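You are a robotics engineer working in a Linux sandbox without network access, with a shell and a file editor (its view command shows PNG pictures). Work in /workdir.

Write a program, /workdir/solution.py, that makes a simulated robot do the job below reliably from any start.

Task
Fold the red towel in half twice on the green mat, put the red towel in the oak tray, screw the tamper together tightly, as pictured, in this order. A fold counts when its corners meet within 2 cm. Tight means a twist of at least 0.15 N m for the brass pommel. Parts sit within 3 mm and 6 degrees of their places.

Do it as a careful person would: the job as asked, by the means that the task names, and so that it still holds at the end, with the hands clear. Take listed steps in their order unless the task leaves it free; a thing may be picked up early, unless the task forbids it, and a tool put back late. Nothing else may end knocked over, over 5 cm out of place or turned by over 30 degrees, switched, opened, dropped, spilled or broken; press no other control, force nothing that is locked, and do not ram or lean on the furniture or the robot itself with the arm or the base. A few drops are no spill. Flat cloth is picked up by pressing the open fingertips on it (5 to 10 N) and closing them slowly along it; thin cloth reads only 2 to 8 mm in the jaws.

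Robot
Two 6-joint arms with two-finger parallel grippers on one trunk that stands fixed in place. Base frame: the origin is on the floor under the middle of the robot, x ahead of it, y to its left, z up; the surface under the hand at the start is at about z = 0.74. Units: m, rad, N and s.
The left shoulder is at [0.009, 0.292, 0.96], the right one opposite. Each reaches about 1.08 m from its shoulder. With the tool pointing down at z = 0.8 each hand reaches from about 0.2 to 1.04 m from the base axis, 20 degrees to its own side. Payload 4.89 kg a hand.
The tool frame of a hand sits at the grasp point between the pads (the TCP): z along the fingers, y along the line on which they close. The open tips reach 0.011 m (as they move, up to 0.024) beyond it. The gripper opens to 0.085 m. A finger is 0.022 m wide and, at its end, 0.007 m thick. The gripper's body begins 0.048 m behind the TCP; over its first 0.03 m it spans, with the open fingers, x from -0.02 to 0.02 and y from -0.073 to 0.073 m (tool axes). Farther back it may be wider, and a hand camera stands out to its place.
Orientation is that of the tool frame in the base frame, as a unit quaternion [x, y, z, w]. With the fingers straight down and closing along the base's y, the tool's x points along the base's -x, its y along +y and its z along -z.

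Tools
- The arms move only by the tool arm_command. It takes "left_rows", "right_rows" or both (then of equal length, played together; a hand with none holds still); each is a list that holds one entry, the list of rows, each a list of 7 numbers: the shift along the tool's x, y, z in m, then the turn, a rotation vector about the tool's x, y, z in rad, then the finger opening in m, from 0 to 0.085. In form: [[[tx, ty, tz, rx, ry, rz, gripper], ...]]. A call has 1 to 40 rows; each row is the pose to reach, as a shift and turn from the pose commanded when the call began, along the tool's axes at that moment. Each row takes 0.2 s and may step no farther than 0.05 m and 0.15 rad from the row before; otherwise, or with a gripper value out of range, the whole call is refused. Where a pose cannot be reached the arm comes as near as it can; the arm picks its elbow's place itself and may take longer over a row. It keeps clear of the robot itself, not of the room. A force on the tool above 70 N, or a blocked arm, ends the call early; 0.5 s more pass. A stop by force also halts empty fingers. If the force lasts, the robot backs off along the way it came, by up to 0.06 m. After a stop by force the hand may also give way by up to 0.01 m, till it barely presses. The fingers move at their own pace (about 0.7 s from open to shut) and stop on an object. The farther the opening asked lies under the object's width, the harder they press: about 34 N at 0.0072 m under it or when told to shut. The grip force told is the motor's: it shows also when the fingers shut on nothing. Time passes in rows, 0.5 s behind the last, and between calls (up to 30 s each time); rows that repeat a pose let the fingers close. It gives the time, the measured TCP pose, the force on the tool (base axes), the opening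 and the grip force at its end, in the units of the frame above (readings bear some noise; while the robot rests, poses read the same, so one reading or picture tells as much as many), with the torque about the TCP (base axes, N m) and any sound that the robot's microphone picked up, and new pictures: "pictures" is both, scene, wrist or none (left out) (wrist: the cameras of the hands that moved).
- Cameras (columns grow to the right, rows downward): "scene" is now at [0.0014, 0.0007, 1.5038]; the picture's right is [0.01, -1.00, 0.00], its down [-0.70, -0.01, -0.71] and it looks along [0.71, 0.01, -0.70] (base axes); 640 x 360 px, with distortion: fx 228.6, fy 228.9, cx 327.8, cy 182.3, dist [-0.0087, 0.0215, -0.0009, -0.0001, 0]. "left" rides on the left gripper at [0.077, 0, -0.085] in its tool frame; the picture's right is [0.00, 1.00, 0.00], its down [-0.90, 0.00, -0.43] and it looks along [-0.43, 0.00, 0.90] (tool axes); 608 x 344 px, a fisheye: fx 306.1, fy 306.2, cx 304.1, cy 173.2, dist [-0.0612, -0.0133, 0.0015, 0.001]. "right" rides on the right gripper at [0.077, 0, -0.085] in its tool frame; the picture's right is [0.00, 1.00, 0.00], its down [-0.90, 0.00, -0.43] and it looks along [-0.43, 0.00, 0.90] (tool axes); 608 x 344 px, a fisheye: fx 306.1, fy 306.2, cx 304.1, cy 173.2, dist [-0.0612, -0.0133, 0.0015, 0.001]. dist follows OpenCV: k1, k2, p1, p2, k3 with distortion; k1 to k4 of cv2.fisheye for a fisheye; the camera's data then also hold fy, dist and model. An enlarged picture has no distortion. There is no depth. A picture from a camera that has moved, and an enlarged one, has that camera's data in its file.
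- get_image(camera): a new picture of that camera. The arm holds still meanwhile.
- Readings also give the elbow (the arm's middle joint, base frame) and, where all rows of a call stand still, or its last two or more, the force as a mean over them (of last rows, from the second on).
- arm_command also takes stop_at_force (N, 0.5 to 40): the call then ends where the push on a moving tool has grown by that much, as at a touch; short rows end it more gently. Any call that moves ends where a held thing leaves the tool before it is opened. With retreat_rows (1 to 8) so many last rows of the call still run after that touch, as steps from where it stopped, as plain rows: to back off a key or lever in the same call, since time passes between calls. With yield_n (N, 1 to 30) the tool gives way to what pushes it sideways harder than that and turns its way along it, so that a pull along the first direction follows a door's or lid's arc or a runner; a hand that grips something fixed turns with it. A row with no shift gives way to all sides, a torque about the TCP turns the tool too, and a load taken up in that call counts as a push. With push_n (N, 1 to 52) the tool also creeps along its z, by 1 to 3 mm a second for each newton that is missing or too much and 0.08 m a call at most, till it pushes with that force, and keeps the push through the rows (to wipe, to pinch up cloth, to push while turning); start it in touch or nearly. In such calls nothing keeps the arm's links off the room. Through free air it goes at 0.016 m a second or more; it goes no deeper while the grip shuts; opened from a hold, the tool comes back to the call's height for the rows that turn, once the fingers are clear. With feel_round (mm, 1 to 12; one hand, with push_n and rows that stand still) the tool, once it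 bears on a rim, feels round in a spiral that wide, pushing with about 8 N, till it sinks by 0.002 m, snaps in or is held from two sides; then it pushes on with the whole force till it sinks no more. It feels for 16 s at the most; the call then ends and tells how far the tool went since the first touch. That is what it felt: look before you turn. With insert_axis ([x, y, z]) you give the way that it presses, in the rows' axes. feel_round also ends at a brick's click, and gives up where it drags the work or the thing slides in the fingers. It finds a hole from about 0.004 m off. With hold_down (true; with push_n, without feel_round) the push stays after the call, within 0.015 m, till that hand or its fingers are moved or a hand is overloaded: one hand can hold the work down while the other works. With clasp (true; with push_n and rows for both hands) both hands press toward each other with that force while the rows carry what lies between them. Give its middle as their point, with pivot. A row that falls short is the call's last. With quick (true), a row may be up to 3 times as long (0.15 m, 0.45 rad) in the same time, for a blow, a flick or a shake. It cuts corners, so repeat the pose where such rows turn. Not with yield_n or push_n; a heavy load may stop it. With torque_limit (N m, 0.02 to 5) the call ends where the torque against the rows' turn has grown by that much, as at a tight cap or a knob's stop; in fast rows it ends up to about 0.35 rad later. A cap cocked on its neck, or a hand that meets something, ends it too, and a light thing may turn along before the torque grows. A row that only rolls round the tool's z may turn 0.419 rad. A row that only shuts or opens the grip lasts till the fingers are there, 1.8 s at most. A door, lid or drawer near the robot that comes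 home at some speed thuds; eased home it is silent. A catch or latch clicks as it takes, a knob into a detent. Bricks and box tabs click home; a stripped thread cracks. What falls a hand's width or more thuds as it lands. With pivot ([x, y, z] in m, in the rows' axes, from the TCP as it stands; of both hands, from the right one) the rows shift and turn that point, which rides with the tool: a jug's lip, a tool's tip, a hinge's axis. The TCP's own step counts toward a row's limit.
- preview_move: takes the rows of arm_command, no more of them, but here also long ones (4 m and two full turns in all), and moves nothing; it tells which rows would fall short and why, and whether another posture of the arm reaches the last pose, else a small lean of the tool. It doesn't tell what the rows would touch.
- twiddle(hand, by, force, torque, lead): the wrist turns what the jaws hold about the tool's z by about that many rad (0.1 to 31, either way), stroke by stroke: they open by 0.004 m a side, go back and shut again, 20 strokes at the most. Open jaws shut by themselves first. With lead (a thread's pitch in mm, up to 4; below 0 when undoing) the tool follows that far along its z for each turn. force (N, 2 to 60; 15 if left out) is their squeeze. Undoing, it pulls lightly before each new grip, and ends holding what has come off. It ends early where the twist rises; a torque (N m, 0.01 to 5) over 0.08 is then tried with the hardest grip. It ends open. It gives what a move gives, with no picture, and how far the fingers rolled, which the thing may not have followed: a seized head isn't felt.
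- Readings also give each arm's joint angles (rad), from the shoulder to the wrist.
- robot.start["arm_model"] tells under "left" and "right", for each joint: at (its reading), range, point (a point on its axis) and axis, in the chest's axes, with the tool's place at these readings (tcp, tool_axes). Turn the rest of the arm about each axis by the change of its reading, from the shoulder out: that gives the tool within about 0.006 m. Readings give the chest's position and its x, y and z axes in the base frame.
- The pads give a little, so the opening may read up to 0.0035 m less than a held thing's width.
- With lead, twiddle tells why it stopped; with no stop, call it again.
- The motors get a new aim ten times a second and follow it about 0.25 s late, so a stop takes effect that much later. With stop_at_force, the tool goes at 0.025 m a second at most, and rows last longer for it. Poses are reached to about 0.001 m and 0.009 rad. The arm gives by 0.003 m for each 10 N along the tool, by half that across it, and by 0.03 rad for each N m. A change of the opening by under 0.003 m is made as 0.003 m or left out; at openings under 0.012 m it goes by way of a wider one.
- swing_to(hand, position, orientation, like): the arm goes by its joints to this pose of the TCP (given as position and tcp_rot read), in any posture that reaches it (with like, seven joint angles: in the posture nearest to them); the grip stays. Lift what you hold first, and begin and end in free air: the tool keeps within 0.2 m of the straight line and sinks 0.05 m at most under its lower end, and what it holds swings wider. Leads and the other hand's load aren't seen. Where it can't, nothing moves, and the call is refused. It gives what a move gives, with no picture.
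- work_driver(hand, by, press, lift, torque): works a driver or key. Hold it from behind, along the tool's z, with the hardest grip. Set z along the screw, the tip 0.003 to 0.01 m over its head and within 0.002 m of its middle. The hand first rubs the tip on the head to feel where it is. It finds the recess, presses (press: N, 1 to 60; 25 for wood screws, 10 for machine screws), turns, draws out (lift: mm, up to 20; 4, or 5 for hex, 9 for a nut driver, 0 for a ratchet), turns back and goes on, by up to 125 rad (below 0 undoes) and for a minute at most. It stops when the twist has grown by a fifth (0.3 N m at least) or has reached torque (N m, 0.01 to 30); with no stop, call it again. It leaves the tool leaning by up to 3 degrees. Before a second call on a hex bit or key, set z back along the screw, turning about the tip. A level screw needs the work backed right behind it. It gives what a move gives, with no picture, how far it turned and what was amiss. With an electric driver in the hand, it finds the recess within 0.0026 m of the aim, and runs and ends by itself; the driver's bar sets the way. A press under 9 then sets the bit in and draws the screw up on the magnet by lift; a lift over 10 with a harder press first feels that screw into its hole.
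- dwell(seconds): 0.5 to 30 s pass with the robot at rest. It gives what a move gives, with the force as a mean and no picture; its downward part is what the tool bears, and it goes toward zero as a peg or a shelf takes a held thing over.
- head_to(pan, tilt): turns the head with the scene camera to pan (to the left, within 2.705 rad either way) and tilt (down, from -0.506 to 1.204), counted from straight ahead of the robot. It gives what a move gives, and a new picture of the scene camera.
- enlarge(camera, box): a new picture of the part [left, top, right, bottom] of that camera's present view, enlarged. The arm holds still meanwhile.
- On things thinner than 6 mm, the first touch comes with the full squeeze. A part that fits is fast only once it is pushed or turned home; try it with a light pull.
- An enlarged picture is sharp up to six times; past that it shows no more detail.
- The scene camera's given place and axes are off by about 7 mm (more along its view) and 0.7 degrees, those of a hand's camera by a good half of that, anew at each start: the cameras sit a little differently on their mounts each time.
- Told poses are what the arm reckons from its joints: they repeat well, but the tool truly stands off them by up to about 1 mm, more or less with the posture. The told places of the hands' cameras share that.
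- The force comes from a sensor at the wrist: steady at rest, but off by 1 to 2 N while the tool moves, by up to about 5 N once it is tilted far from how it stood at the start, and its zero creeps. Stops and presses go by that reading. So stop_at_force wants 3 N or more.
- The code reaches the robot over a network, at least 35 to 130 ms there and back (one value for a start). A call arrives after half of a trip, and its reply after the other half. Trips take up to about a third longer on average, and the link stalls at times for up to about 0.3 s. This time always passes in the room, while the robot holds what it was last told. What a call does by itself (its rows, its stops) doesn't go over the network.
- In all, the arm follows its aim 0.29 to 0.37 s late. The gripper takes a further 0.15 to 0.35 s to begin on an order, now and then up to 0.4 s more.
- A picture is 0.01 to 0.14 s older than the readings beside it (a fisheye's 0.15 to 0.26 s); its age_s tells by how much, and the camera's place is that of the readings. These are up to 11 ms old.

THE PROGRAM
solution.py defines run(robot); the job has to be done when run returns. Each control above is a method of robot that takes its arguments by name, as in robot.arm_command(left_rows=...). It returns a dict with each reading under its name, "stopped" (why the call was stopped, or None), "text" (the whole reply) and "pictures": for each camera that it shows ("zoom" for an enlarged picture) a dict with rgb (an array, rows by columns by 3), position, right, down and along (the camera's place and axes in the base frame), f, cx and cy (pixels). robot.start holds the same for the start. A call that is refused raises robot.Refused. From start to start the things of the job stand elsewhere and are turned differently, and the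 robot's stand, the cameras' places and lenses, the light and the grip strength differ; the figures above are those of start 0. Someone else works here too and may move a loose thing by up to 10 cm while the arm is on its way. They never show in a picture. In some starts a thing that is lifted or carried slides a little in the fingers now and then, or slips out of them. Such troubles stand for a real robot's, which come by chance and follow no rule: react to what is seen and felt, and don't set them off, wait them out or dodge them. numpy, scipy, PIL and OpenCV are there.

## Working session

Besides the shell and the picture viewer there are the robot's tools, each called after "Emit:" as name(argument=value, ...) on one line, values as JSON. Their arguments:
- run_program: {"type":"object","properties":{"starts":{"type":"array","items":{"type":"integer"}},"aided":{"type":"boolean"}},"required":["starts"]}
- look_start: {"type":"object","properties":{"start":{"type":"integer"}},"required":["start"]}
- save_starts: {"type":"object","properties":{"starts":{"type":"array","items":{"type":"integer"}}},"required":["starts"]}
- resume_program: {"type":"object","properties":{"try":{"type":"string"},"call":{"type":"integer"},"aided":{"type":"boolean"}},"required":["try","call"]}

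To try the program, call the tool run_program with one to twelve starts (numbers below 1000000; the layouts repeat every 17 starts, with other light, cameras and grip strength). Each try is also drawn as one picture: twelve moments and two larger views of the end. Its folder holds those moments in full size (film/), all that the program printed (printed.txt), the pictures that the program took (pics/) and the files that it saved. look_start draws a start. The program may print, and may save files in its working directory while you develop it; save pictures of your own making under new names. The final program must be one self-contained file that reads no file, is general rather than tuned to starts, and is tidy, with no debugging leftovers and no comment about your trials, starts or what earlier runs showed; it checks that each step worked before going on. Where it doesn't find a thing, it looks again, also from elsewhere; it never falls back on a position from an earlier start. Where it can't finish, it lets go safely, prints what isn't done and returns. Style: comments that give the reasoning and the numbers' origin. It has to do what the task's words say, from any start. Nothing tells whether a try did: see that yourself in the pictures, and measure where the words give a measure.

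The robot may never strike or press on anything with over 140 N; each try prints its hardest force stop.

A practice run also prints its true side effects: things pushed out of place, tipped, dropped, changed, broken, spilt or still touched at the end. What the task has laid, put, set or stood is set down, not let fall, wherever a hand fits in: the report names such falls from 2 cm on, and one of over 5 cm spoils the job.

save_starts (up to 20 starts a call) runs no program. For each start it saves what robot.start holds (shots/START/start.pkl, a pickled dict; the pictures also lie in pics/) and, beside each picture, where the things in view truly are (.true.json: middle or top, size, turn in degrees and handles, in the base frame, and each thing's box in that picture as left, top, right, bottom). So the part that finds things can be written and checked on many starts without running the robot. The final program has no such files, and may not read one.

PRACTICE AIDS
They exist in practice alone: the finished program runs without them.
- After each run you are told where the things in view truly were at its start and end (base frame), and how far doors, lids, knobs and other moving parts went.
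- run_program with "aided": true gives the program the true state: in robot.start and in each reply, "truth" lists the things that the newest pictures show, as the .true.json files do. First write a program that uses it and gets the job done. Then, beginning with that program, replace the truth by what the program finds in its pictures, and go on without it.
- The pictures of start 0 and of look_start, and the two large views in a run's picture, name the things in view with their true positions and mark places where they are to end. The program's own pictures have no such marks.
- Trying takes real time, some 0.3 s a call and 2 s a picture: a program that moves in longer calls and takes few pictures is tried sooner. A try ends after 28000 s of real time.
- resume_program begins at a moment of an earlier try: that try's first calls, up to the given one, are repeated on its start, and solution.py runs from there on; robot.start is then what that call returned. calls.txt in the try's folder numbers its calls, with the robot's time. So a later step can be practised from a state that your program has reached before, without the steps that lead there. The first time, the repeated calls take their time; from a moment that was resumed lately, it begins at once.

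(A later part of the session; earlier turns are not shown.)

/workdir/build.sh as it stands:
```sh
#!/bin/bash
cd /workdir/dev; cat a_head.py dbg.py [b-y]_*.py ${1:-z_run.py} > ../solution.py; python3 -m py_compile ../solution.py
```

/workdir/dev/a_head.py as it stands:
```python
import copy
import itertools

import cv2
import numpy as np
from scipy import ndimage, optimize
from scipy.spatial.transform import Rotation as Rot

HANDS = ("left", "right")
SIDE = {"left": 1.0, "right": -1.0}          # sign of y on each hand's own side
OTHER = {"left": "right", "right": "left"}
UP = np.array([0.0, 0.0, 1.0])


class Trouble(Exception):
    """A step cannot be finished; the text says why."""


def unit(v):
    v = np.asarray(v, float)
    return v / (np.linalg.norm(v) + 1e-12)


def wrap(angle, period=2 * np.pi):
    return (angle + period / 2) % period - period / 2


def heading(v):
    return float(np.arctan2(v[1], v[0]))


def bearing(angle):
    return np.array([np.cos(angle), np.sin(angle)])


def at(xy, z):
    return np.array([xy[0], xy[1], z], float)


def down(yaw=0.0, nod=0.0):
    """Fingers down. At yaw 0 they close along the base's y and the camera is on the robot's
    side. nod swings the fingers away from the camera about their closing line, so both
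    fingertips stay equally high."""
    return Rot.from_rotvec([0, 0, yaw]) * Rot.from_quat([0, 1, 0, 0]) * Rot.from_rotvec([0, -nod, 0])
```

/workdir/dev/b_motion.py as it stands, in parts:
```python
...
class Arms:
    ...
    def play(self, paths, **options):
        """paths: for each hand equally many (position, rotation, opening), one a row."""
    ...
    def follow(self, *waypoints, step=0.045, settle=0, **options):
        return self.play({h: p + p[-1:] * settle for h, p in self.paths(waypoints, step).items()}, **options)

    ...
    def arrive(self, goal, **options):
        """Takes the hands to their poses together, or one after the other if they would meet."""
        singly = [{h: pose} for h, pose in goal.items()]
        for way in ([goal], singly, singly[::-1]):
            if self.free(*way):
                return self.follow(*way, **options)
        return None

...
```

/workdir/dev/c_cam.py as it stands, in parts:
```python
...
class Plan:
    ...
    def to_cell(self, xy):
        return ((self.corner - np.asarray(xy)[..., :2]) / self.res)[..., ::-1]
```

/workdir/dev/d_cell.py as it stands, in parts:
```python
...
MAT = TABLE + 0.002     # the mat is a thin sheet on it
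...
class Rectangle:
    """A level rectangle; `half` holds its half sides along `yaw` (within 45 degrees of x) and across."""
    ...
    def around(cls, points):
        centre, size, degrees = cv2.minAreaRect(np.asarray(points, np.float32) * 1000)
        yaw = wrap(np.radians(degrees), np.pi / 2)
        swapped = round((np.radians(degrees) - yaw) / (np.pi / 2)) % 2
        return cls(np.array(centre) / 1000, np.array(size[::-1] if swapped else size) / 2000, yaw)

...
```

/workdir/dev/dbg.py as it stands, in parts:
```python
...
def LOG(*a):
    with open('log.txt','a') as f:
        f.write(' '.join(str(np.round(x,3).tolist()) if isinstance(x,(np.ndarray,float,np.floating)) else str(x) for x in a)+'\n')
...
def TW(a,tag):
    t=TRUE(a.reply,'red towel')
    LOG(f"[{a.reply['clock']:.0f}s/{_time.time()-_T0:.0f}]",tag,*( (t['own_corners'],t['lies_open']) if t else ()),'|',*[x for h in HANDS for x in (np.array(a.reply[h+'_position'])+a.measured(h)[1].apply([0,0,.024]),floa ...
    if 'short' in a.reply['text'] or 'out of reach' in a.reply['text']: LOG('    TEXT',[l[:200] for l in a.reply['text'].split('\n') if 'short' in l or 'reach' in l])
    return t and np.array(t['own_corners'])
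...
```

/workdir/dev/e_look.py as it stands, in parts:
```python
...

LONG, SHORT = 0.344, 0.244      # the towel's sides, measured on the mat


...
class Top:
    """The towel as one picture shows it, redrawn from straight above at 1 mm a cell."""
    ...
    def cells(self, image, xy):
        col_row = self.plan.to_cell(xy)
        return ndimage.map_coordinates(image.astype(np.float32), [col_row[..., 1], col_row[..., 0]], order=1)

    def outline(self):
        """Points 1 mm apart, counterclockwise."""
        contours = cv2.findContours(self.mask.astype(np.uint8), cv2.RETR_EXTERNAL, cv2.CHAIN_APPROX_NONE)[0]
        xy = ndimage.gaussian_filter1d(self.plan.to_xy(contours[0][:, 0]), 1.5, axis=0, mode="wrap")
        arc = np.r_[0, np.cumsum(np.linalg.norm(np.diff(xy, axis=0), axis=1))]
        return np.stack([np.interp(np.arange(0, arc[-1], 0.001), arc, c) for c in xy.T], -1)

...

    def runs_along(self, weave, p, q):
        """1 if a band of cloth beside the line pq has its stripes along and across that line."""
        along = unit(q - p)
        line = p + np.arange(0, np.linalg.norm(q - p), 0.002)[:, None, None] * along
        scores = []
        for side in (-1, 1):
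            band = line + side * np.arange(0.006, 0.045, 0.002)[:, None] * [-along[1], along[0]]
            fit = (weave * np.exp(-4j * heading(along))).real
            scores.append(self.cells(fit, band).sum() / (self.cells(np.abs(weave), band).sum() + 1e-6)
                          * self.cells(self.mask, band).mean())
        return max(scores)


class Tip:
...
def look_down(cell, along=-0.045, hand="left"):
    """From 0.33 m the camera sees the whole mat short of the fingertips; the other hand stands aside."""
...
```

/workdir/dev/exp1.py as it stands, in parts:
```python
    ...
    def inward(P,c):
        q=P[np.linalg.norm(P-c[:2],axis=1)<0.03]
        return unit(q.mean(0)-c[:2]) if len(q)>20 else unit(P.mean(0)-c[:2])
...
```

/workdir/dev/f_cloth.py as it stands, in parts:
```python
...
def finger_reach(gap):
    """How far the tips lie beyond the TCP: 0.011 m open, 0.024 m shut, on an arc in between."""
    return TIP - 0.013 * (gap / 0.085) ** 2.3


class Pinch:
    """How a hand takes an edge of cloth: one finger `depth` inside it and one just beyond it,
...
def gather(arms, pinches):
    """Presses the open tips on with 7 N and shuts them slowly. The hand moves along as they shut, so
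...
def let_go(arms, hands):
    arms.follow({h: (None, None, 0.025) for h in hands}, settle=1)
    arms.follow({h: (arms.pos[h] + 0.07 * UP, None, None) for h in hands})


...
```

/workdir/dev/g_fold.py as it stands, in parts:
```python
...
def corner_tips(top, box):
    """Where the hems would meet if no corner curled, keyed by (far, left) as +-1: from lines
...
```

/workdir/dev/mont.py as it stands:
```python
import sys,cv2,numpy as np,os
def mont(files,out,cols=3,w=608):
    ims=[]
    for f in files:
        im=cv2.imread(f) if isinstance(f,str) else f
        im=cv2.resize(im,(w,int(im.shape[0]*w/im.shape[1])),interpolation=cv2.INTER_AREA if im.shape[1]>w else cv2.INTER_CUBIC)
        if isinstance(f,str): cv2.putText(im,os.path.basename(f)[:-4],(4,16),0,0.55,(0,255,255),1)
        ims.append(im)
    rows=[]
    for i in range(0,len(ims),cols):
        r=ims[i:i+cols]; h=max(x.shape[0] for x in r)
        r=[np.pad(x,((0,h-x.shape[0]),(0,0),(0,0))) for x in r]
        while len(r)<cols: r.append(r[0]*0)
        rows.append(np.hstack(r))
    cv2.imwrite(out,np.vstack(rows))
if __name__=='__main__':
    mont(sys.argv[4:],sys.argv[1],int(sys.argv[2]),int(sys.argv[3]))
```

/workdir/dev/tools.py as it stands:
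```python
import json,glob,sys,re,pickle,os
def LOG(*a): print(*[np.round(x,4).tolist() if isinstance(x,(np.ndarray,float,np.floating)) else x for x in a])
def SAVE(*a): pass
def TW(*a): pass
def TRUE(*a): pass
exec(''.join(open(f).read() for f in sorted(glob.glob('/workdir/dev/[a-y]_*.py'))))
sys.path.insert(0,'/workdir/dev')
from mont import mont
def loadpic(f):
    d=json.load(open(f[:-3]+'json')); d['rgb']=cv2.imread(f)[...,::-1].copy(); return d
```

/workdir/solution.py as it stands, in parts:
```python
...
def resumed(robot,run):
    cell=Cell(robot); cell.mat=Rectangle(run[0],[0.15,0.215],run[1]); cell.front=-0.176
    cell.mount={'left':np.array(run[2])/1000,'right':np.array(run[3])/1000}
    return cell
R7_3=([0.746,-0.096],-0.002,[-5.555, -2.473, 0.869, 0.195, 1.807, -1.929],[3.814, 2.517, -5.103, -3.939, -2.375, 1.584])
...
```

Emit:
resume_program(try="runs/007_start3", call=28, aided=true)

```text
start 3: the program ran to its end; ended at 135 s after 52 calls; force stops 0; side effects: none; picture: runs/034_start3/film.png
truly, at the start (base frame, m): red towel middle [0.783, -0.088, 0.763], its own corners [[0.728, -0.098, 0.743], [0.813, -0.185, 0.749], [0.817, -0.104, 0.795], [0.804, 0.027, 0.743]], 25% lying open; green mat top [0.745, -0.095, 0.742], turned -90.0 degrees; towel tray top [0.723, 0.239, 0.746], turned -91.0 degrees; tamping disc middle [1.057, -0.33, 0.777], turned -48.0 degrees; blue levelling collar middle [0.655, -0.357, 0.745], turned 100.0 degrees; walnut tamper grip middle [0.827, -0.474, 0.758], turned -178.0 degrees; brass pommel middle [0.758, -0.362, 0.749], turned -57.0 degrees; new seal middle [0.675, -0.503, 0.745], turned -90.0 degrees; brass crown disc middle [0.655, -0.581, 0.745], turned -90.0 degrees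; knurled nut middle [0.655, -0.653, 0.748], turned -90.0 degrees; cracked seal middle [0.76, -0.503, 0.745], turned -90.0 degrees; oak tray middle [0.723, 0.239, 0.754], turned -91.0 degrees; yellow tray middle [0.72, -0.76, 0.751], turned -90.0 degrees
truly, at the end (base frame, m): red towel middle [0.655, -0.09, 0.746], its own corners [[0.574, 0.09, 0.741], [0.592, -0.248, 0.743], [0.635, -0.275, 0.743], [0.623, 0.08, 0.743]], 58% lying open; green mat top [0.745, -0.095, 0.742], turned -90.0 degrees; towel tray top [0.723, 0.239, 0.746], turned -91.0 degrees; tamping disc middle [1.057, -0.33, 0.777], turned -48.0 degrees; blue levelling collar middle [0.655, -0.357, 0.745], turned 100.0 degrees; walnut tamper grip middle [0.827, -0.474, 0.758], turned -178.0 degrees; brass pommel middle [0.758, -0.362, 0.749], turned -57.0 degrees; new seal middle [0.675, -0.503, 0.745], turned -90.0 degrees; cracked seal middle [0.76, -0.503, 0.745], turned -90.0 degrees; brass crown disc middle [0.655, -0.581, 0.745], turned -90.0 degrees; knurled nut middle [0.655, -0.653, 0.748], turned -90.0 degrees; yellow tray middle [0.72, -0.76, 0.751], turned -90.0 degrees; leaflet middle [1.039, -0.028, 0.873], turned -91.0 degrees; leaflet middle [1.009, -0.67, 0.873], turned -90.0 degrees
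```

```bash
cd /workdir/runs/034_start3; cut -c1-200 log.txt; python3 ../../dev/mont.py /tmp/m.png 4 400 d*top.jpg d*z.jpg
```

```text
[68s/5] look [[0.857, 0.084, 0.757], [0.862, -0.245, 0.754], [0.636, -0.275, 0.743], [0.617, 0.081, 0.743]] 0.97 | [0.666, -0.075, 1.048] 84.8 [0.685, -0.386, 0.938] 39.6  
box [0.749, -0.092] [0.255, 0.361] 0.048
  refine left [0.87, 0.092] [0.867, 0.089] yaw -0.738 nod 0.0
  refine right [0.88, -0.263] [0.875, -0.26] yaw 0.833 nod 0.0
[72s/12] down [[0.857, 0.084, 0.757], [0.861, -0.245, 0.755], [0.636, -0.275, 0.743], [0.617, 0.081, 0.743]] 0.97 | [0.857, 0.081, 0.743] 40.8 [0.865, -0.253, 0.743] 39.6  
[76s/22] shut [[0.845, 0.068, 0.76], [0.855, -0.238, 0.747], [0.636, -0.274, 0.743], [0.62, 0.082, 0.743]] 0.97 | [0.846, 0.068, 0.744] 1.5 [0.853, -0.241, 0.744] 2.0  
[77s/25] up [[0.844, 0.068, 0.771], [0.853, -0.237, 0.759], [0.636, -0.274, 0.743], [0.62, 0.082, 0.743]] 0.97 | [0.845, 0.068, 0.755] 1.5 [0.851, -0.24, 0.755] 2.0  
[80s/36] taut [[0.824, 0.075, 0.809], [0.84, -0.246, 0.796], [0.636, -0.274, 0.743], [0.622, 0.08, 0.743]] 0.89 | [0.824, 0.073, 0.792] 1.5 [0.84, -0.249, 0.792] 2.0 STOP stopped in row 5 (right hand)
half 0.16 near {'left': array([-0.12752944,  0.17472675]), 'right': array([-0.10887833, -0.18209844])} pitch 0.35
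[84s/51] fold1 [[0.626, 0.065, 0.764], [0.654, -0.254, 0.762], [0.635, -0.275, 0.743], [0.623, 0.08, 0.743]] 0.48 | [0.642, 0.064, 0.758] 1.5 [0.658, -0.257, 0.761] 2.0  
[85s/54] open [[0.626, 0.078, 0.762], [0.643, -0.256, 0.765], [0.635, -0.275, 0.743], [0.623, 0.08, 0.743]] 0.5 | [0.645, 0.064, 0.763] 16.8 [0.661, -0.257, 0.765] 16.3  
[87s/60] free [[0.62, 0.08, 0.744], [0.618, -0.261, 0.743], [0.634, -0.275, 0.743], [0.623, 0.08, 0.743]] 0.51 | [0.614, 0.056, 0.833] 19.6 [0.627, -0.262, 0.826] 20.1  
[91s/64] look [[0.62, 0.08, 0.744], [0.618, -0.261, 0.743], [0.634, -0.275, 0.743], [0.623, 0.08, 0.743]] 0.51 | [0.666, -0.075, 1.048] 85.2 [0.685, -0.386, 0.939] 39.9  
box [0.683, -0.095] [0.133, 0.368] -0.018
push 3 [-0.015, 0] {(-1, -1): [0.614, -0.277], (-1, 1): [0.622, 0.084], (1, -1): [0.744, -0.275], (1, 1): [0.748, 0.088]}
[98s/83] slid [[0.606, 0.081, 0.743], [0.618, -0.261, 0.743], [0.634, -0.275, 0.743], [0.623, 0.08, 0.743]] 0.52 | [0.652, 0.048, 0.744] 0.0 [0.645, -0.244, 0.745] 0.0  
[102s/90] look [[0.607, 0.08, 0.743], [0.621, -0.263, 0.743], [0.634, -0.275, 0.743], [0.623, 0.08, 0.743]] 0.52 | [0.666, -0.076, 1.047] 84.8 [0.687, -0.385, 0.938] 39.9  
box [0.673, -0.095] [0.137, 0.371] 0.018
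push 15 [-0.015, 0] {(-1, -1): [0.613, -0.278], (-1, 1): [0.608, 0.083], (1, -1): [0.745, -0.275], (1, 1): [0.737, 0.087]}
[108s/104] slid [[0.597, 0.08, 0.743], [0.617, -0.263, 0.747], [0.634, -0.275, 0.743], [0.622, 0.08, 0.743]] 0.54 | [0.642, 0.048, 0.744] 0.0 [0.646, -0.242, 0.744] 0.0  
[113s/112] look [[0.595, 0.08, 0.743], [0.616, -0.263, 0.747], [0.634, -0.275, 0.743], [0.623, 0.08, 0.743]] 0.55 | [0.666, -0.076, 1.048] 85.2 [0.686, -0.386, 0.939] 39.9  
box [0.668, -0.097] [0.14, 0.371] 0.004
push 6 [0, 0.015] {(-1, -1): [0.609, -0.277], (-1, 1): [0.599, 0.084], (1, -1): [0.733, -0.275], (1, 1): [0.732, 0.087]}
[119s/125] slid [[0.596, 0.094, 0.743], [0.609, -0.253, 0.743], [0.634, -0.275, 0.743], [0.623, 0.08, 0.743]] 0.55 | [0.645, 0.063, 0.744] 0.0 [0.654, -0.228, 0.744] 0.0  
[124s/136] look [[0.599, 0.093, 0.743], [0.609, -0.252, 0.743], [0.634, -0.275, 0.743], [0.623, 0.08, 0.743]] 0.56 | [0.666, -0.076, 1.048] 85.2 [0.686, -0.386, 0.939] 39.9  
box [0.666, -0.093] [0.137, 0.376] -0.012
push 6 [-0.03, 0] {(-1, -1): [0.602, -0.266], (-1, 1): [0.6, 0.098], (1, -1): [0.723, -0.275], (1, 1): [0.734, 0.086]}
[131s/151] slid [[0.573, 0.092, 0.741], [0.592, -0.248, 0.743], [0.634, -0.275, 0.743], [0.622, 0.08, 0.743]] 0.58 | [0.616, 0.062, 0.743] 0.0 [0.619, -0.232, 0.744] 0.0  
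[135s/159] look [[0.574, 0.09, 0.741], [0.592, -0.248, 0.743], [0.635, -0.275, 0.743], [0.623, 0.08, 0.743]] 0.58 | [0.665, -0.076, 1.049] 85.2 [0.686, -0.386, 0.938] 39.9  
box [0.65, -0.095] [0.15, 0.374] -0.011
```

View /tmp/m.png

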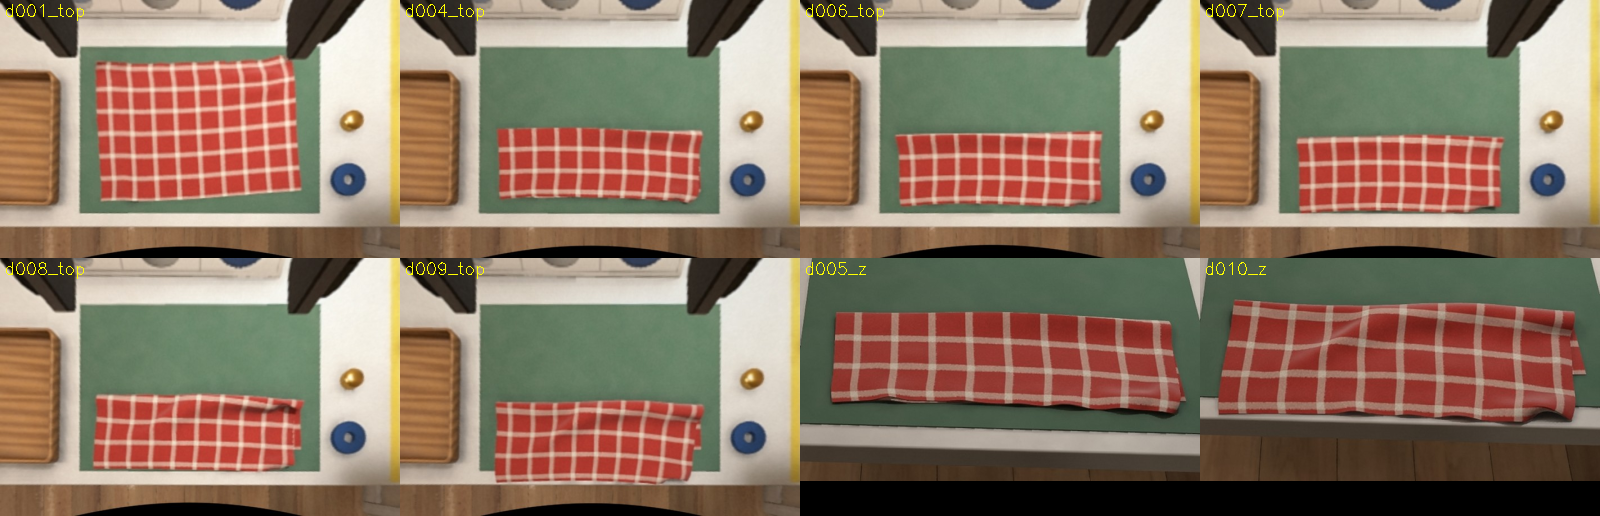

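```bash
cd /workdir; python3 - <<'E'
import cv2,numpy as np
a=[cv2.imread(f) for f in ('runs/034_start3/k001.png','runs/034_start3/k004.png','runs/033_start3/k002.png','runs/033_start3/k005.png')]
print([x.shape for x in a])
a=[cv2.resize(x[70:460,120:600],None,fx=1.6,fy=1.6,interpolation=cv2.INTER_CUBIC) for x in a]
cv2.imwrite('/tmp/m.png',np.vstack([np.hstack(a[:2]),np.hstack(a[2:])]))
E
```

```text
[(460, 711, 3), (460, 711, 3), (460, 711, 3), (460, 711, 3)]
```

View /tmp/m.png

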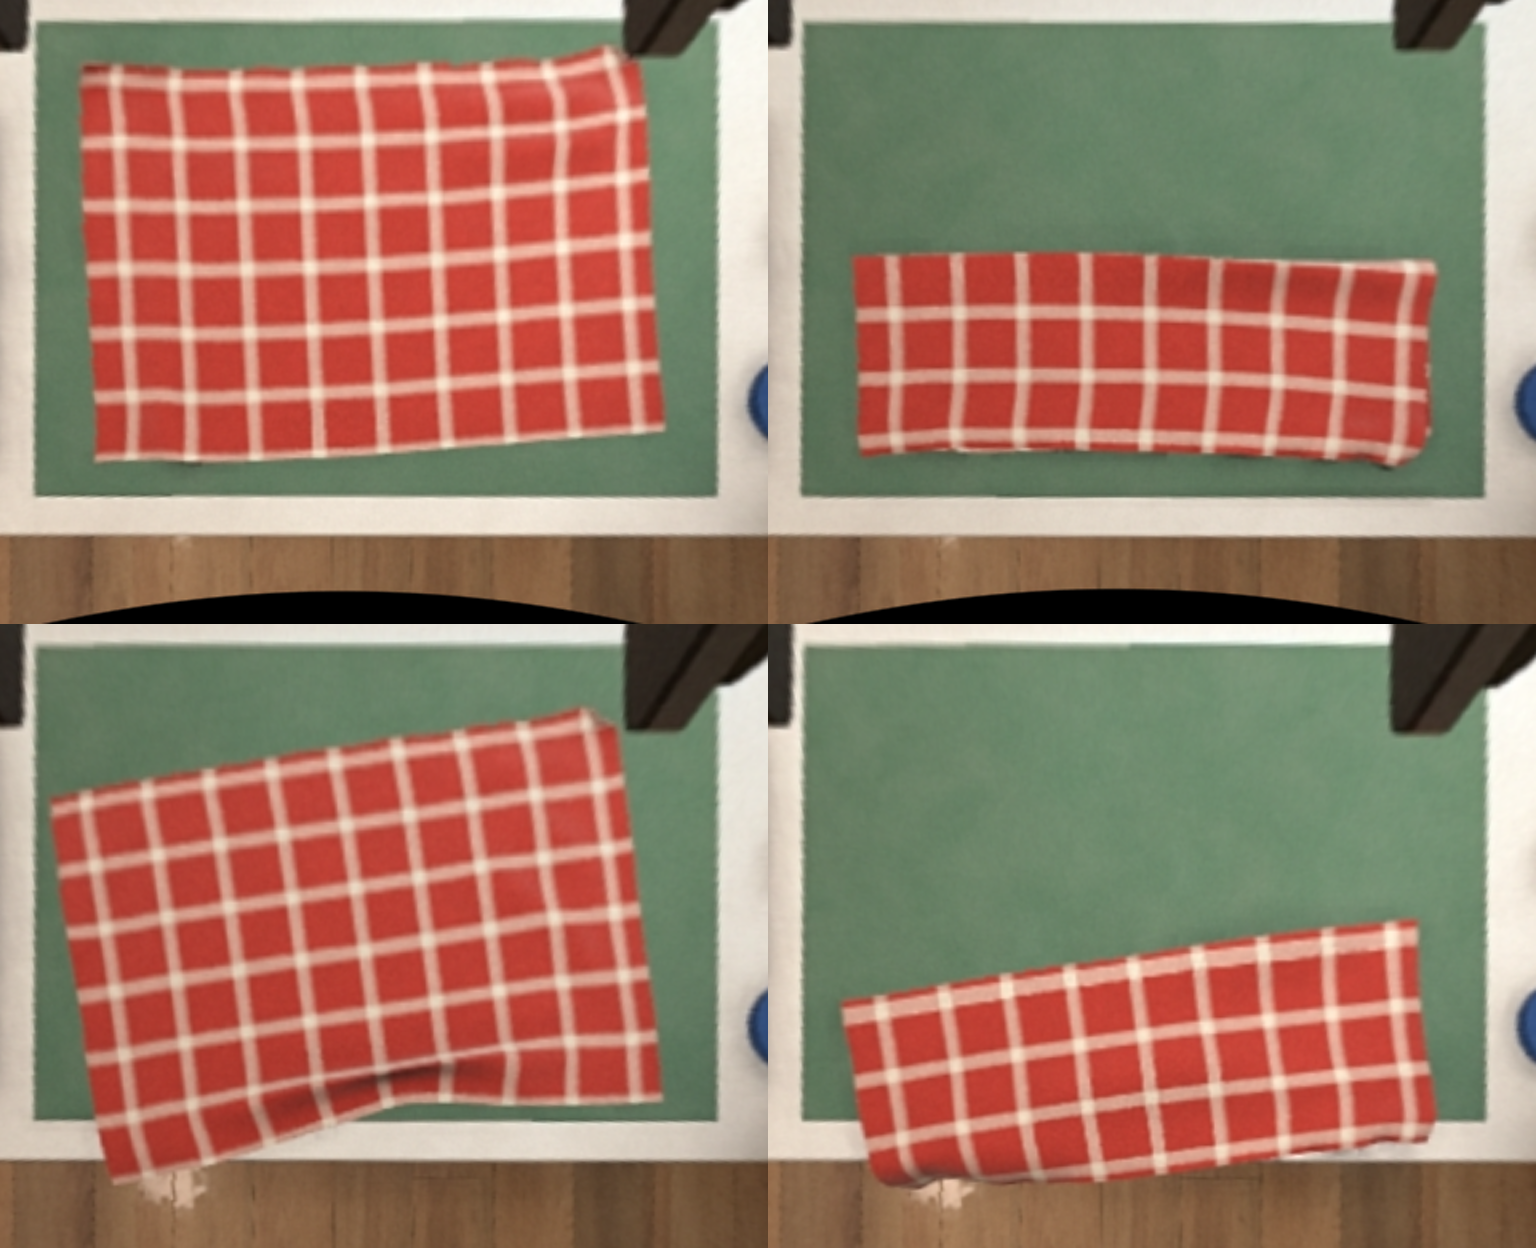

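```bash
cd /workdir/dev; python3 - <<'E'
s=open('e_look.py').read()
s=s.replace('''LONG, SHORT = 0.344, 0.244      # the towel's sides, measured on the mat
''','''LONG, SHORT = 0.357, 0.247      # the towel's sides, measured on the mat
PLAID = 0.040                   # from stripe to stripe
''')
s=s.replace('''    def runs_along(self''','''    def stripes(self, corner, hems):
        """The two families of stripes in the 8 cm square inside a corner whose hems run along `hems`:
        each one's normal, and how far along it from the corner a stripe lies."""
        steps = np.arange(0.006, 0.087, 0.002)
        offsets = np.stack(np.meshgrid(steps, steps, indexing="ij"), -1) @ hems
        weight = np.outer(*[np.hanning(len(steps))] * 2) * self.cells(self.mask, corner + offsets) + 1e-9
        cream = self.cells(self.cream, corner + offsets)
        cream = (cream - np.average(cream, weights=weight)) * weight / weight.sum()
        normals, places = [], []
        for hem in hems:
            tried = bearing(heading(hem) + np.arange(-0.4, 0.41, 0.01)).T
            waves = np.tensordot(cream, np.exp(2j * np.pi * (offsets @ tried.T) / PLAID))
            best = np.abs(waves).argmax()
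            normals.append(tried[best])
            places.append(np.angle(waves[best]) * PLAID / (2 * np.pi))
        return np.array(normals), np.array(places)

    def corner_by_plaid(self, corner, hems, insets):
        """Where the uppermost layer has its corner, if that is within half a plaid of the guess. The
        stripes show it on top of other cloth too; `insets` are their distances from the two hems."""
        for _ in range(2):
            normals, places = self.stripes(corner, hems)
            corner = corner + np.linalg.solve(normals, wrap(places - insets, PLAID))
        return corner

    def runs_along(self''')
open('e_look.py','w').write(s)
E
cat > /tmp/t1.py <<'E'
exec(open('/workdir/dev/tools.py').read())
class Fake:
    def __init__(s,f): s.rgb=cv2.imread(f)[...,::-1].copy()
    def sample(s,p): return s.rgb
def load(f):
    d=eval(open(f[:-3]+'txt').read()); mat=Rectangle(*d['mat']); return Top(Fake(f),mat),np.array(d['C']),mat
if __name__=='__main__':
  for f in sorted(glob.glob('/workdir/runs/0[0-3]*/k*.png')):
    try: top,C,mat=load(f)
    except Exception as e: continue
    if top.area<0.9*LONG*SHORT or ('start3' in f and f[-8:]=='k001.png' and '034' not in f): continue
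    out=[]
    for i in range(4):
        a,b=C[(i+1)%4,:2]-C[i,:2],C[i-1,:2]-C[i,:2]
        if np.linalg.norm(a)>np.linalg.norm(b): a,b=b,a
        n,p=top.stripes(C[i,:2],np.array([unit(a),unit(b)]))
        out.append((np.round((wrap(p-[0.004,0.02],PLAID)+[0.004,0.02])*1000).astype(int).tolist(),int((C[i,2]-.743)*1000)))
    print(f[14:],round(top.area/LONG/SHORT,2),out)
E
python3 /tmp/t1.py
```

```text
033_start3/k002.png 0.98 [([5, 20], 1), ([-8, 39], 12), ([0, 14], 0), ([-1, 21], -8)]
034_start3/k001.png 1.0 [([-2, 15], 14), ([-10, 34], 11), ([2, 16], 0), ([3, 24], 0)]
```

```bash
cd /workdir; ls runs/*/k*.png | wc -l; cat runs/007_start3/k00*.txt | head -c 600; echo; sed -i 's/except Exception as e: continue/except Exception as e: print(f,e); continue/' /tmp/t1.py; python3 /tmp/t1.py | head -20
```

```text
96
{'C': [[0.728, -0.098, 0.743], [0.813, -0.185, 0.749], [0.817, -0.104, 0.795], [0.804, 0.027, 0.743]], 'mat': [[0.7457626923790063, -0.09562528599998707], [0.1497124409513499, 0.21500545311826139], -0.0017398742664670472]}{'C': [[0.584, 0.012, 0.742], [0.804, -0.244, 0.743], [0.66, -0.117, 0.743], [0.777, 0.128, 0.743]], 'mat': [[0.7457626923790063, -0.09562528599998707], [0.1497124409513499, 0.21500545311826139], -0.0017398742664670472]}{'C': [[0.857, 0.084, 0.757], [0.862, -0.245, 0.754], [0.636, -0.275, 0.743], [0.617, 0.081, 0.743]], 'mat': [[0.7457626923790063, -0.09562528599998707], [0.1
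/workdir/runs/007_start0/k001.png operands could not be broadcast together with shapes (420,711) (460,711) 
/workdir/runs/007_start0/k002.png operands could not be broadcast together with shapes (420,711) (460,711) 
/workdir/runs/007_start0/k003.png operands could not be broadcast together with shapes (420,711) (460,711) 
/workdir/runs/007_start0/k006.png operands could not be broadcast together with shapes (420,711) (460,711) 
/workdir/runs/007_start0/k009.png operands could not be broadcast together with shapes (420,711) (460,711) 
/workdir/runs/007_start0/k010.png operands could not be broadcast together with shapes (420,711) (460,711) 
/workdir/runs/007_start0/k011.png operands could not be broadcast together with shapes (420,711) (460,711) 
/workdir/runs/007_start1/k001.png operands could not be broadcast together with shapes (419,709) (459,709) 
/workdir/runs/007_start1/k002.png operands could not be broadcast together with shapes (419,709) (459,709) 
/workdir/runs/007_start1/k005.png operands could not be broadcast together with shapes (419,709) (459,709) 
/workdir/runs/007_start1/k006.png operands could not be broadcast together with shapes (419,709) (459,709) 
/workdir/runs/007_start1/k007.png operands could not be broadcast together with shapes (419,709) (459,709) 
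/workdir/runs/007_start2/k001.png operands could not be broadcast together with shapes (419,708) (459,708) 
/workdir/runs/007_start2/k002.png operands could not be broadcast together with shapes (419,708) (459,708) 
/workdir/runs/007_start2/k005.png operands could not be broadcast together with shapes (419,708) (459,708) 
/workdir/runs/007_start2/k008.png operands could not be broadcast together with shapes (419,708) (459,708) 
/workdir/runs/007_start2/k011.png operands could not be broadcast together with shapes (419,708) (459,708) 
/workdir/runs/007_start3/k001.png operands could not be broadcast together with shapes (420,711) (460,711) 
/workdir/runs/007_start3/k004.png operands could not be broadcast together with shapes (420,711) (460,711) 
/workdir/runs/007_start3/k007.png operands could not be broadcast together with shapes (420,711) (460,711) 
```

```bash
cd /workdir; python3 - <<'E'
s=open('/tmp/t1.py').read()
s=s.replace("def sample(s,p): return s.rgb","def sample(s,p):\n        d=(p.shape[0]-s.rgb.shape[0])//2\n        return np.pad(s.rgb,((d,p.shape[0]-s.rgb.shape[0]-d),(0,0),(0,0)),mode='edge')")
open('/tmp/t1.py','w').write(s)
E
python3 /tmp/t1.py | head -40; cp /tmp/t1.py dev/ktest.py
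```

```text
007_start0/k009.png 1.0 [([2, 21], 10), ([7, 10], 1), ([-4, 11], 0), ([23, 3], 9)]
007_start3/k007.png 0.99 [([-2, 14], 14), ([-10, 35], 11), ([2, 17], 0), ([3, 23], 0)]
007_start5/k009.png 0.95 [([16, 20], -2), ([8, 16], 0), ([-1, 15], 0), ([0, 6], 1)]
015_start3/k002.png 0.99 [([-3, 15], 14), ([-11, 35], 11), ([3, 16], 0), ([4, 23], 0)]
019_start3/k002.png 0.99 [([-1, 15], 13), ([-13, 34], 10), ([-5, 6], 0), ([3, 24], 0)]
022_start3/k002.png 1.0 [([-1, 15], 13), ([-11, 34], 11), ([0, 14], 0), ([2, 23], 0)]
022_start3/k003.png 1.0 [([-1, 15], 12), ([-12, 35], 11), ([-1, 13], 0), ([1, 21], 0)]
023_start3/k002.png 1.0 [([-2, 15], 13), ([-12, 34], 11), ([-1, 12], 0), ([2, 23], 0)]
023_start3/k003.png 1.0 [([0, 16], 11), ([-12, 35], 11), ([-2, 11], 0), ([0, 19], 0)]
024_start3/k002.png 0.97 [([-1, 16], 12), ([-10, 39], 11), ([-12, 5], 14), ([-12, 11], 0)]
024_start3/k003.png 0.99 [([3, 21], 1), ([-9, 39], 11), ([-1, 8], 0), ([-9, 9], 0)]
025_start3/k002.png 0.97 [([2, 21], 7), ([-12, 34], 11), ([3, 16], 0), ([-3, 25], 0)]
033_start3/k002.png 0.98 [([5, 20], 1), ([-8, 39], 12), ([0, 14], 0), ([-1, 21], -8)]
034_start3/k001.png 1.0 [([-2, 15], 14), ([-10, 34], 11), ([2, 16], 0), ([3, 24], 0)]
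```

```bash
cd /workdir; cat > /tmp/t2.py <<'E'
exec(open('/workdir/dev/ktest.py').read().split("if __name__")[0])
ims=[]
for f in ('007_start0/k009','007_start5/k009','019_start3/k002','024_start3/k003'):
    top,C,mat=load('/workdir/runs/'+f+'.png'); im=top.rgb[...,::-1].copy()
    for c in C: cv2.circle(im,tuple(np.round(top.plan.to_cell(c)).astype(int).tolist()),3,(255,0,0),1)
    ims.append(cv2.resize(im[50:440,120:600],None,fx=1.5,fy=1.5))
cv2.imwrite('/tmp/m.png',np.vstack([np.hstack(ims[:2]),np.hstack(ims[2:])]))
E
python3 /tmp/t2.py
```

```text
(no output)
```

View /tmp/m.png

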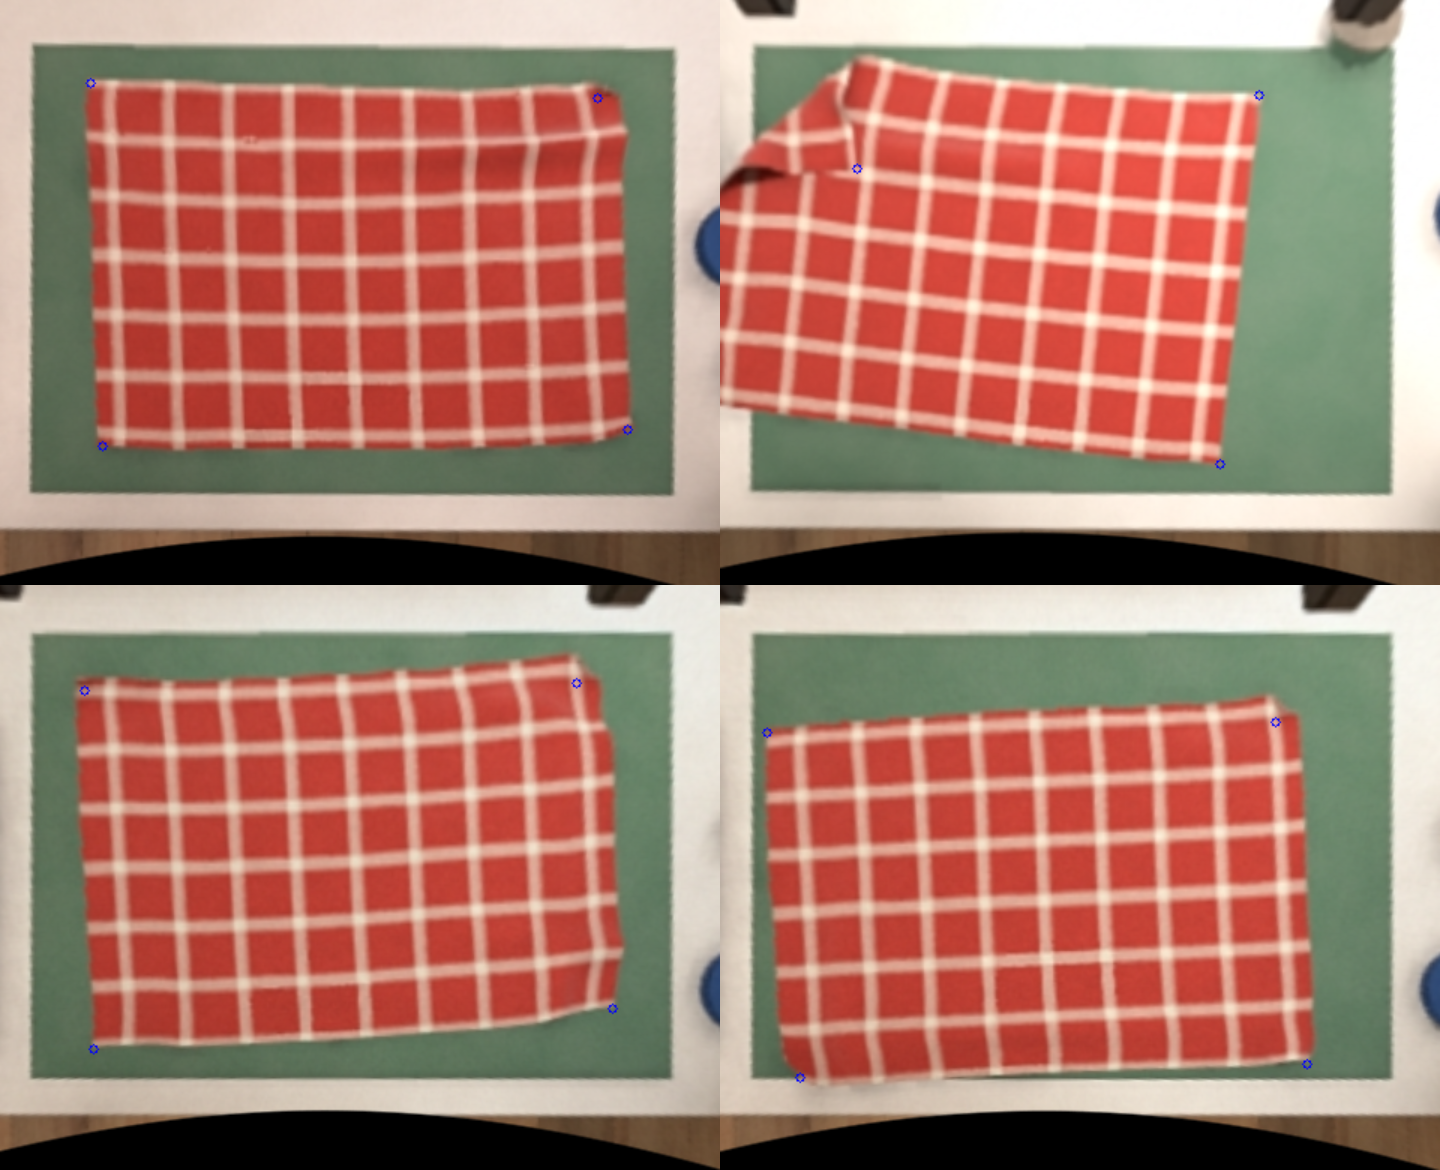

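```bash
cd /workdir/dev; cat >> f_cloth.py <<'E'


def iron(arms, pinches, tilt=0.04):
    """Lays curled corners flat: the inner finger pins the cloth, and the outer one, tilted just clear
    of it, sweeps outward over the corner as the jaws open."""
    def pose(p, gap, lift):
        rot = Rot.from_rotvec(tilt * np.array([-p.inward[1], p.inward[0], 0])) * down(p.yaw, p.nod)
        spot = at(p.edge + p.inward * (0.045 - gap / 2), MAT + 0.002 + lift + tilt * gap / 2)
        return spot - rot.apply([min(0.009, 0.05 * p.nod), 0, finger_reach(gap)]), rot, gap

    arms.arrive({p.hand: pose(p, 0, 0.05) for p in pinches})
    arms.follow({p.hand: pose(p, 0, 0.002) for p in pinches}, settle=1)
    asked = np.r_[[0] * 4, np.arange(0.012, 0.05, 0.006), 0.048, 0.048]
    arms.play({p.hand: [pose(p, reached, 0.002)[:2] + (gap,) for gap, reached in zip(asked, np.r_[0, asked])] for p in pinches}, push_n=5)
    TW(arms, 'ironed')
    arms.follow({p.hand: (arms.pos[p.hand] + 0.03 * UP, None, None) for p in pinches}, settle=1)
    TW(arms, 'lifted')
E
cat > exp4.txt <<'E'
def seen(cell,along=-0.045):
    top=look_down(cell,along); box=Rectangle.around(top.outline()); LOG('box',box.centre,box.half*2,box.yaw); return top,box
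def run(robot):
    cell=resumed(robot,R7_3); arms=cell.arms
    top,box=seen(cell,-0.06)
    corners=corner_tips(top,box)
    mk=lambda d:[Pinch(arms, h, Tip(corners[1, SIDE[h]], -unit(np.array([1, SIDE[h]]) @ box.axes)), SIDE[h] * box.axes[1], d) for h in HANDS]
    for depth in (0.028,0.031,0.034,0.037):
        iron(arms,mk(0.03))
        top,box=seen(cell,-0.06)
        corners=corner_tips(top,box); LOG({k: v.round(3).tolist() for k, v in corners.items()},depth)
        P=mk(depth); arms.arrive({p.hand:p.pose(0.04) for p in P}); gather(arms,P)
        arms.follow({p.hand:(arms.pos[p.hand]-at(p.inward*0.015,0),None,None) for p in P},step=0.01)
        let_go(arms,HANDS)
        top,box=seen(cell,-0.06)
        corners=corner_tips(top,box)
E
cat x_common.txt exp4.txt > zz.txt; cd ..; ./build.sh zz.txt
```

```text
(no output)
```

Emit:
resume_program(try="runs/007_start3", call=28, aided=true)

```text
start 3: the program ran to its end; ended at 183 s after 79 calls; force stops 0; side effects: none; picture: runs/035_start3/film.png
truly, at the start (base frame, m): red towel middle [0.783, -0.088, 0.763], its own corners [[0.728, -0.098, 0.743], [0.813, -0.185, 0.749], [0.817, -0.104, 0.795], [0.804, 0.027, 0.743]], 25% lying open; green mat top [0.745, -0.095, 0.742], turned -90.0 degrees; towel tray top [0.723, 0.239, 0.746], turned -91.0 degrees; tamping disc middle [1.057, -0.33, 0.777], turned -48.0 degrees; blue levelling collar middle [0.655, -0.357, 0.745], turned 100.0 degrees; walnut tamper grip middle [0.827, -0.474, 0.758], turned -178.0 degrees; brass pommel middle [0.758, -0.362, 0.749], turned -57.0 degrees; new seal middle [0.675, -0.503, 0.745], turned -90.0 degrees; brass crown disc middle [0.655, -0.581, 0.745], turned -90.0 degrees; knurled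 nut middle [0.655, -0.653, 0.748], turned -90.0 degrees; cracked seal middle [0.76, -0.503, 0.745], turned -90.0 degrees; oak tray middle [0.723, 0.239, 0.754], turned -91.0 degrees; yellow tray middle [0.72, -0.76, 0.751], turned -90.0 degrees
truly, at the end (base frame, m): red towel middle [0.784, -0.082, 0.744], its own corners [[0.892, 0.094, 0.755], [0.906, -0.242, 0.757], [0.672, -0.268, 0.743], [0.652, 0.082, 0.743]], 98% lying open; green mat top [0.745, -0.095, 0.742], turned -90.0 degrees; towel tray top [0.723, 0.239, 0.746], turned -91.0 degrees; tamping disc middle [1.057, -0.33, 0.777], turned -48.0 degrees; blue levelling collar middle [0.655, -0.357, 0.745], turned 100.0 degrees; walnut tamper grip middle [0.827, -0.474, 0.758], turned -178.0 degrees; brass pommel middle [0.758, -0.362, 0.749], turned -57.0 degrees; new seal middle [0.675, -0.503, 0.745], turned -90.0 degrees; cracked seal middle [0.76, -0.503, 0.745], turned -90.0 degrees; brass crown disc middle [0.655, -0.581, 0.745], turned -90.0 degrees; knurled nut middle [0.655, -0.653, 0.748], turned -90.0 degrees; leaflet middle [1.039, -0.028, 0.873], turned -91.0 degrees; yellow tray middle [0.72, -0.76, 0.751], turned -90.0 degrees; leaflet middle [1.009, -0.67, 0.873], turned -90.0 degrees
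```

```bash
cd /workdir/runs/035_start3; cut -c1-200 log.txt | grep -v '^box\|down'; python3 ../../dev/mont.py /tmp/m.png 5 330 d*top.jpg
```

```text
[68s/4] look [[0.857, 0.084, 0.757], [0.862, -0.245, 0.754], [0.636, -0.275, 0.743], [0.617, 0.081, 0.743]] 0.97 | [0.686, -0.075, 1.048] 84.8 [0.685, -0.386, 0.938] 39.6  
[76s/19] ironed [[0.863, 0.091, 0.745], [0.873, -0.251, 0.762], [0.636, -0.275, 0.743], [0.618, 0.08, 0.743]] 0.99 | [0.855, 0.076, 0.741] 48.8 [0.865, -0.248, 0.742] 48.5  
[77s/21] lifted [[0.863, 0.091, 0.744], [0.874, -0.251, 0.759], [0.636, -0.275, 0.743], [0.618, 0.08, 0.743]] 0.99 | [0.856, 0.077, 0.769] 47.6 [0.866, -0.248, 0.77] 47.6  
[79s/24] look [[0.863, 0.091, 0.744], [0.874, -0.251, 0.759], [0.636, -0.275, 0.743], [0.618, 0.08, 0.743]] 0.99 | [0.687, -0.076, 1.049] 85.2 [0.685, -0.385, 0.94] 39.6  
{(-1, -1): [0.637, -0.277], (-1, 1): [0.621, 0.08], (1, -1): [0.885, -0.264], (1, 1): [0.867, 0.093]} 0.028
[88s/40] shut [[0.85, 0.076, 0.743], [0.868, -0.245, 0.759], [0.638, -0.274, 0.743], [0.623, 0.082, 0.743]] 0.99 | [0.852, 0.075, 0.744] 0.0 [0.867, -0.247, 0.744] 1.5  
[90s/43] up [[0.848, 0.074, 0.754], [0.867, -0.243, 0.77], [0.638, -0.274, 0.743], [0.623, 0.082, 0.743]] 0.99 | [0.85, 0.075, 0.755] 0.0 [0.865, -0.245, 0.755] 1.5  
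[96s/54] look [[0.862, 0.08, 0.756], [0.881, -0.26, 0.759], [0.644, -0.28, 0.743], [0.627, 0.075, 0.743]] 0.99 | [0.687, -0.077, 1.049] 84.8 [0.685, -0.385, 0.939] 39.6  
[104s/63] ironed [[0.864, 0.079, 0.757], [0.885, -0.263, 0.758], [0.644, -0.28, 0.743], [0.627, 0.075, 0.743]] 1.0 | [0.859, 0.072, 0.742] 48.8 [0.877, -0.258, 0.741] 49.6  
[106s/65] lifted [[0.868, 0.082, 0.75], [0.884, -0.264, 0.757], [0.644, -0.28, 0.743], [0.627, 0.075, 0.743]] 1.0 | [0.861, 0.073, 0.769] 47.9 [0.879, -0.26, 0.769] 48.5  
[108s/67] look [[0.868, 0.082, 0.75], [0.884, -0.264, 0.757], [0.644, -0.28, 0.743], [0.627, 0.075, 0.743]] 1.0 | [0.687, -0.076, 1.048] 85.2 [0.684, -0.385, 0.937] 40.5  
{(-1, -1): [0.644, -0.282], (-1, 1): [0.63, 0.074], (1, -1): [0.894, -0.274], (1, 1): [0.872, 0.085]} 0.031
[115s/75] shut [[0.853, 0.065, 0.747], [0.875, -0.255, 0.758], [0.646, -0.281, 0.743], [0.628, 0.074, 0.743]] 0.99 | [0.854, 0.064, 0.743] 1.5 [0.875, -0.256, 0.744] 1.5  
[116s/77] up [[0.85, 0.064, 0.757], [0.873, -0.254, 0.769], [0.646, -0.281, 0.743], [0.628, 0.074, 0.743]] 0.98 | [0.852, 0.063, 0.754] 1.5 [0.873, -0.255, 0.755] 1.5  
[124s/86] look [[0.878, 0.079, 0.756], [0.891, -0.259, 0.761], [0.654, -0.282, 0.743], [0.636, 0.071, 0.743]] 1.0 | [0.686, -0.076, 1.048] 84.8 [0.685, -0.386, 0.938] 39.6  
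[132s/95] ironed [[0.882, 0.084, 0.748], [0.894, -0.264, 0.757], [0.654, -0.282, 0.743], [0.636, 0.071, 0.743]] 1.0 | [0.866, 0.075, 0.741] 49.1 [0.884, -0.256, 0.742] 48.8  
[133s/96] lifted [[0.882, 0.084, 0.748], [0.895, -0.264, 0.756], [0.654, -0.282, 0.743], [0.636, 0.071, 0.743]] 1.0 | [0.867, 0.077, 0.769] 48.5 [0.885, -0.257, 0.77] 47.9  
[136s/99] look [[0.882, 0.084, 0.748], [0.895, -0.264, 0.756], [0.654, -0.282, 0.743], [0.636, 0.071, 0.743]] 1.0 | [0.686, -0.076, 1.049] 85.2 [0.685, -0.386, 0.938] 39.9  
{(-1, -1): [0.655, -0.284], (-1, 1): [0.639, 0.07], (1, -1): [0.899, -0.27], (1, 1): [0.884, 0.09]} 0.034
[144s/107] shut [[0.864, 0.065, 0.75], [0.879, -0.247, 0.758], [0.657, -0.282, 0.743], [0.638, 0.071, 0.743]] 0.98 | [0.864, 0.066, 0.744] 1.5 [0.877, -0.249, 0.744] 1.5  
[145s/109] up [[0.862, 0.065, 0.761], [0.876, -0.245, 0.768], [0.657, -0.282, 0.743], [0.638, 0.071, 0.743]] 0.98 | [0.862, 0.065, 0.754] 1.5 [0.874, -0.247, 0.754] 1.5  
[152s/118] look [[0.885, 0.089, 0.753], [0.901, -0.249, 0.758], [0.663, -0.273, 0.743], [0.646, 0.077, 0.743]] 0.99 | [0.684, -0.079, 1.046] 85.2 [0.686, -0.386, 0.939] 39.6  
[161s/129] ironed [[0.884, 0.089, 0.754], [0.911, -0.257, 0.744], [0.664, -0.273, 0.743], [0.646, 0.077, 0.743]] 0.99 | [0.876, 0.085, 0.741] 48.8 [0.892, -0.241, 0.742] 49.1  
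[163s/130] lifted [[0.885, 0.091, 0.753], [0.906, -0.254, 0.755], [0.664, -0.273, 0.743], [0.646, 0.077, 0.743]] 1.0 | [0.877, 0.086, 0.769] 47.9 [0.893, -0.242, 0.77] 47.9  
[166s/133] look [[0.885, 0.091, 0.753], [0.906, -0.254, 0.755], [0.664, -0.273, 0.743], [0.646, 0.077, 0.743]] 1.0 | [0.686, -0.074, 1.048] 84.8 [0.685, -0.386, 0.938] 39.9  
{(-1, -1): [0.664, -0.275], (-1, 1): [0.649, 0.075], (1, -1): [0.907, -0.259], (1, 1): [0.893, 0.099]} 0.037
[175s/141] shut [[0.872, 0.073, 0.753], [0.885, -0.233, 0.757], [0.669, -0.276, 0.743], [0.647, 0.076, 0.743]] 0.97 | [0.871, 0.075, 0.743] 1.5 [0.883, -0.236, 0.744] 1.5  
[176s/144] up [[0.87, 0.072, 0.764], [0.883, -0.232, 0.767], [0.669, -0.276, 0.743], [0.647, 0.076, 0.743]] 0.97 | [0.869, 0.074, 0.755] 1.5 [0.88, -0.235, 0.754] 1.5  
[183s/152] look [[0.892, 0.094, 0.755], [0.906, -0.242, 0.757], [0.672, -0.268, 0.743], [0.652, 0.082, 0.743]] 0.98 | [0.686, -0.075, 1.048] 85.2 [0.686, -0.386, 0.938] 39.6  
```

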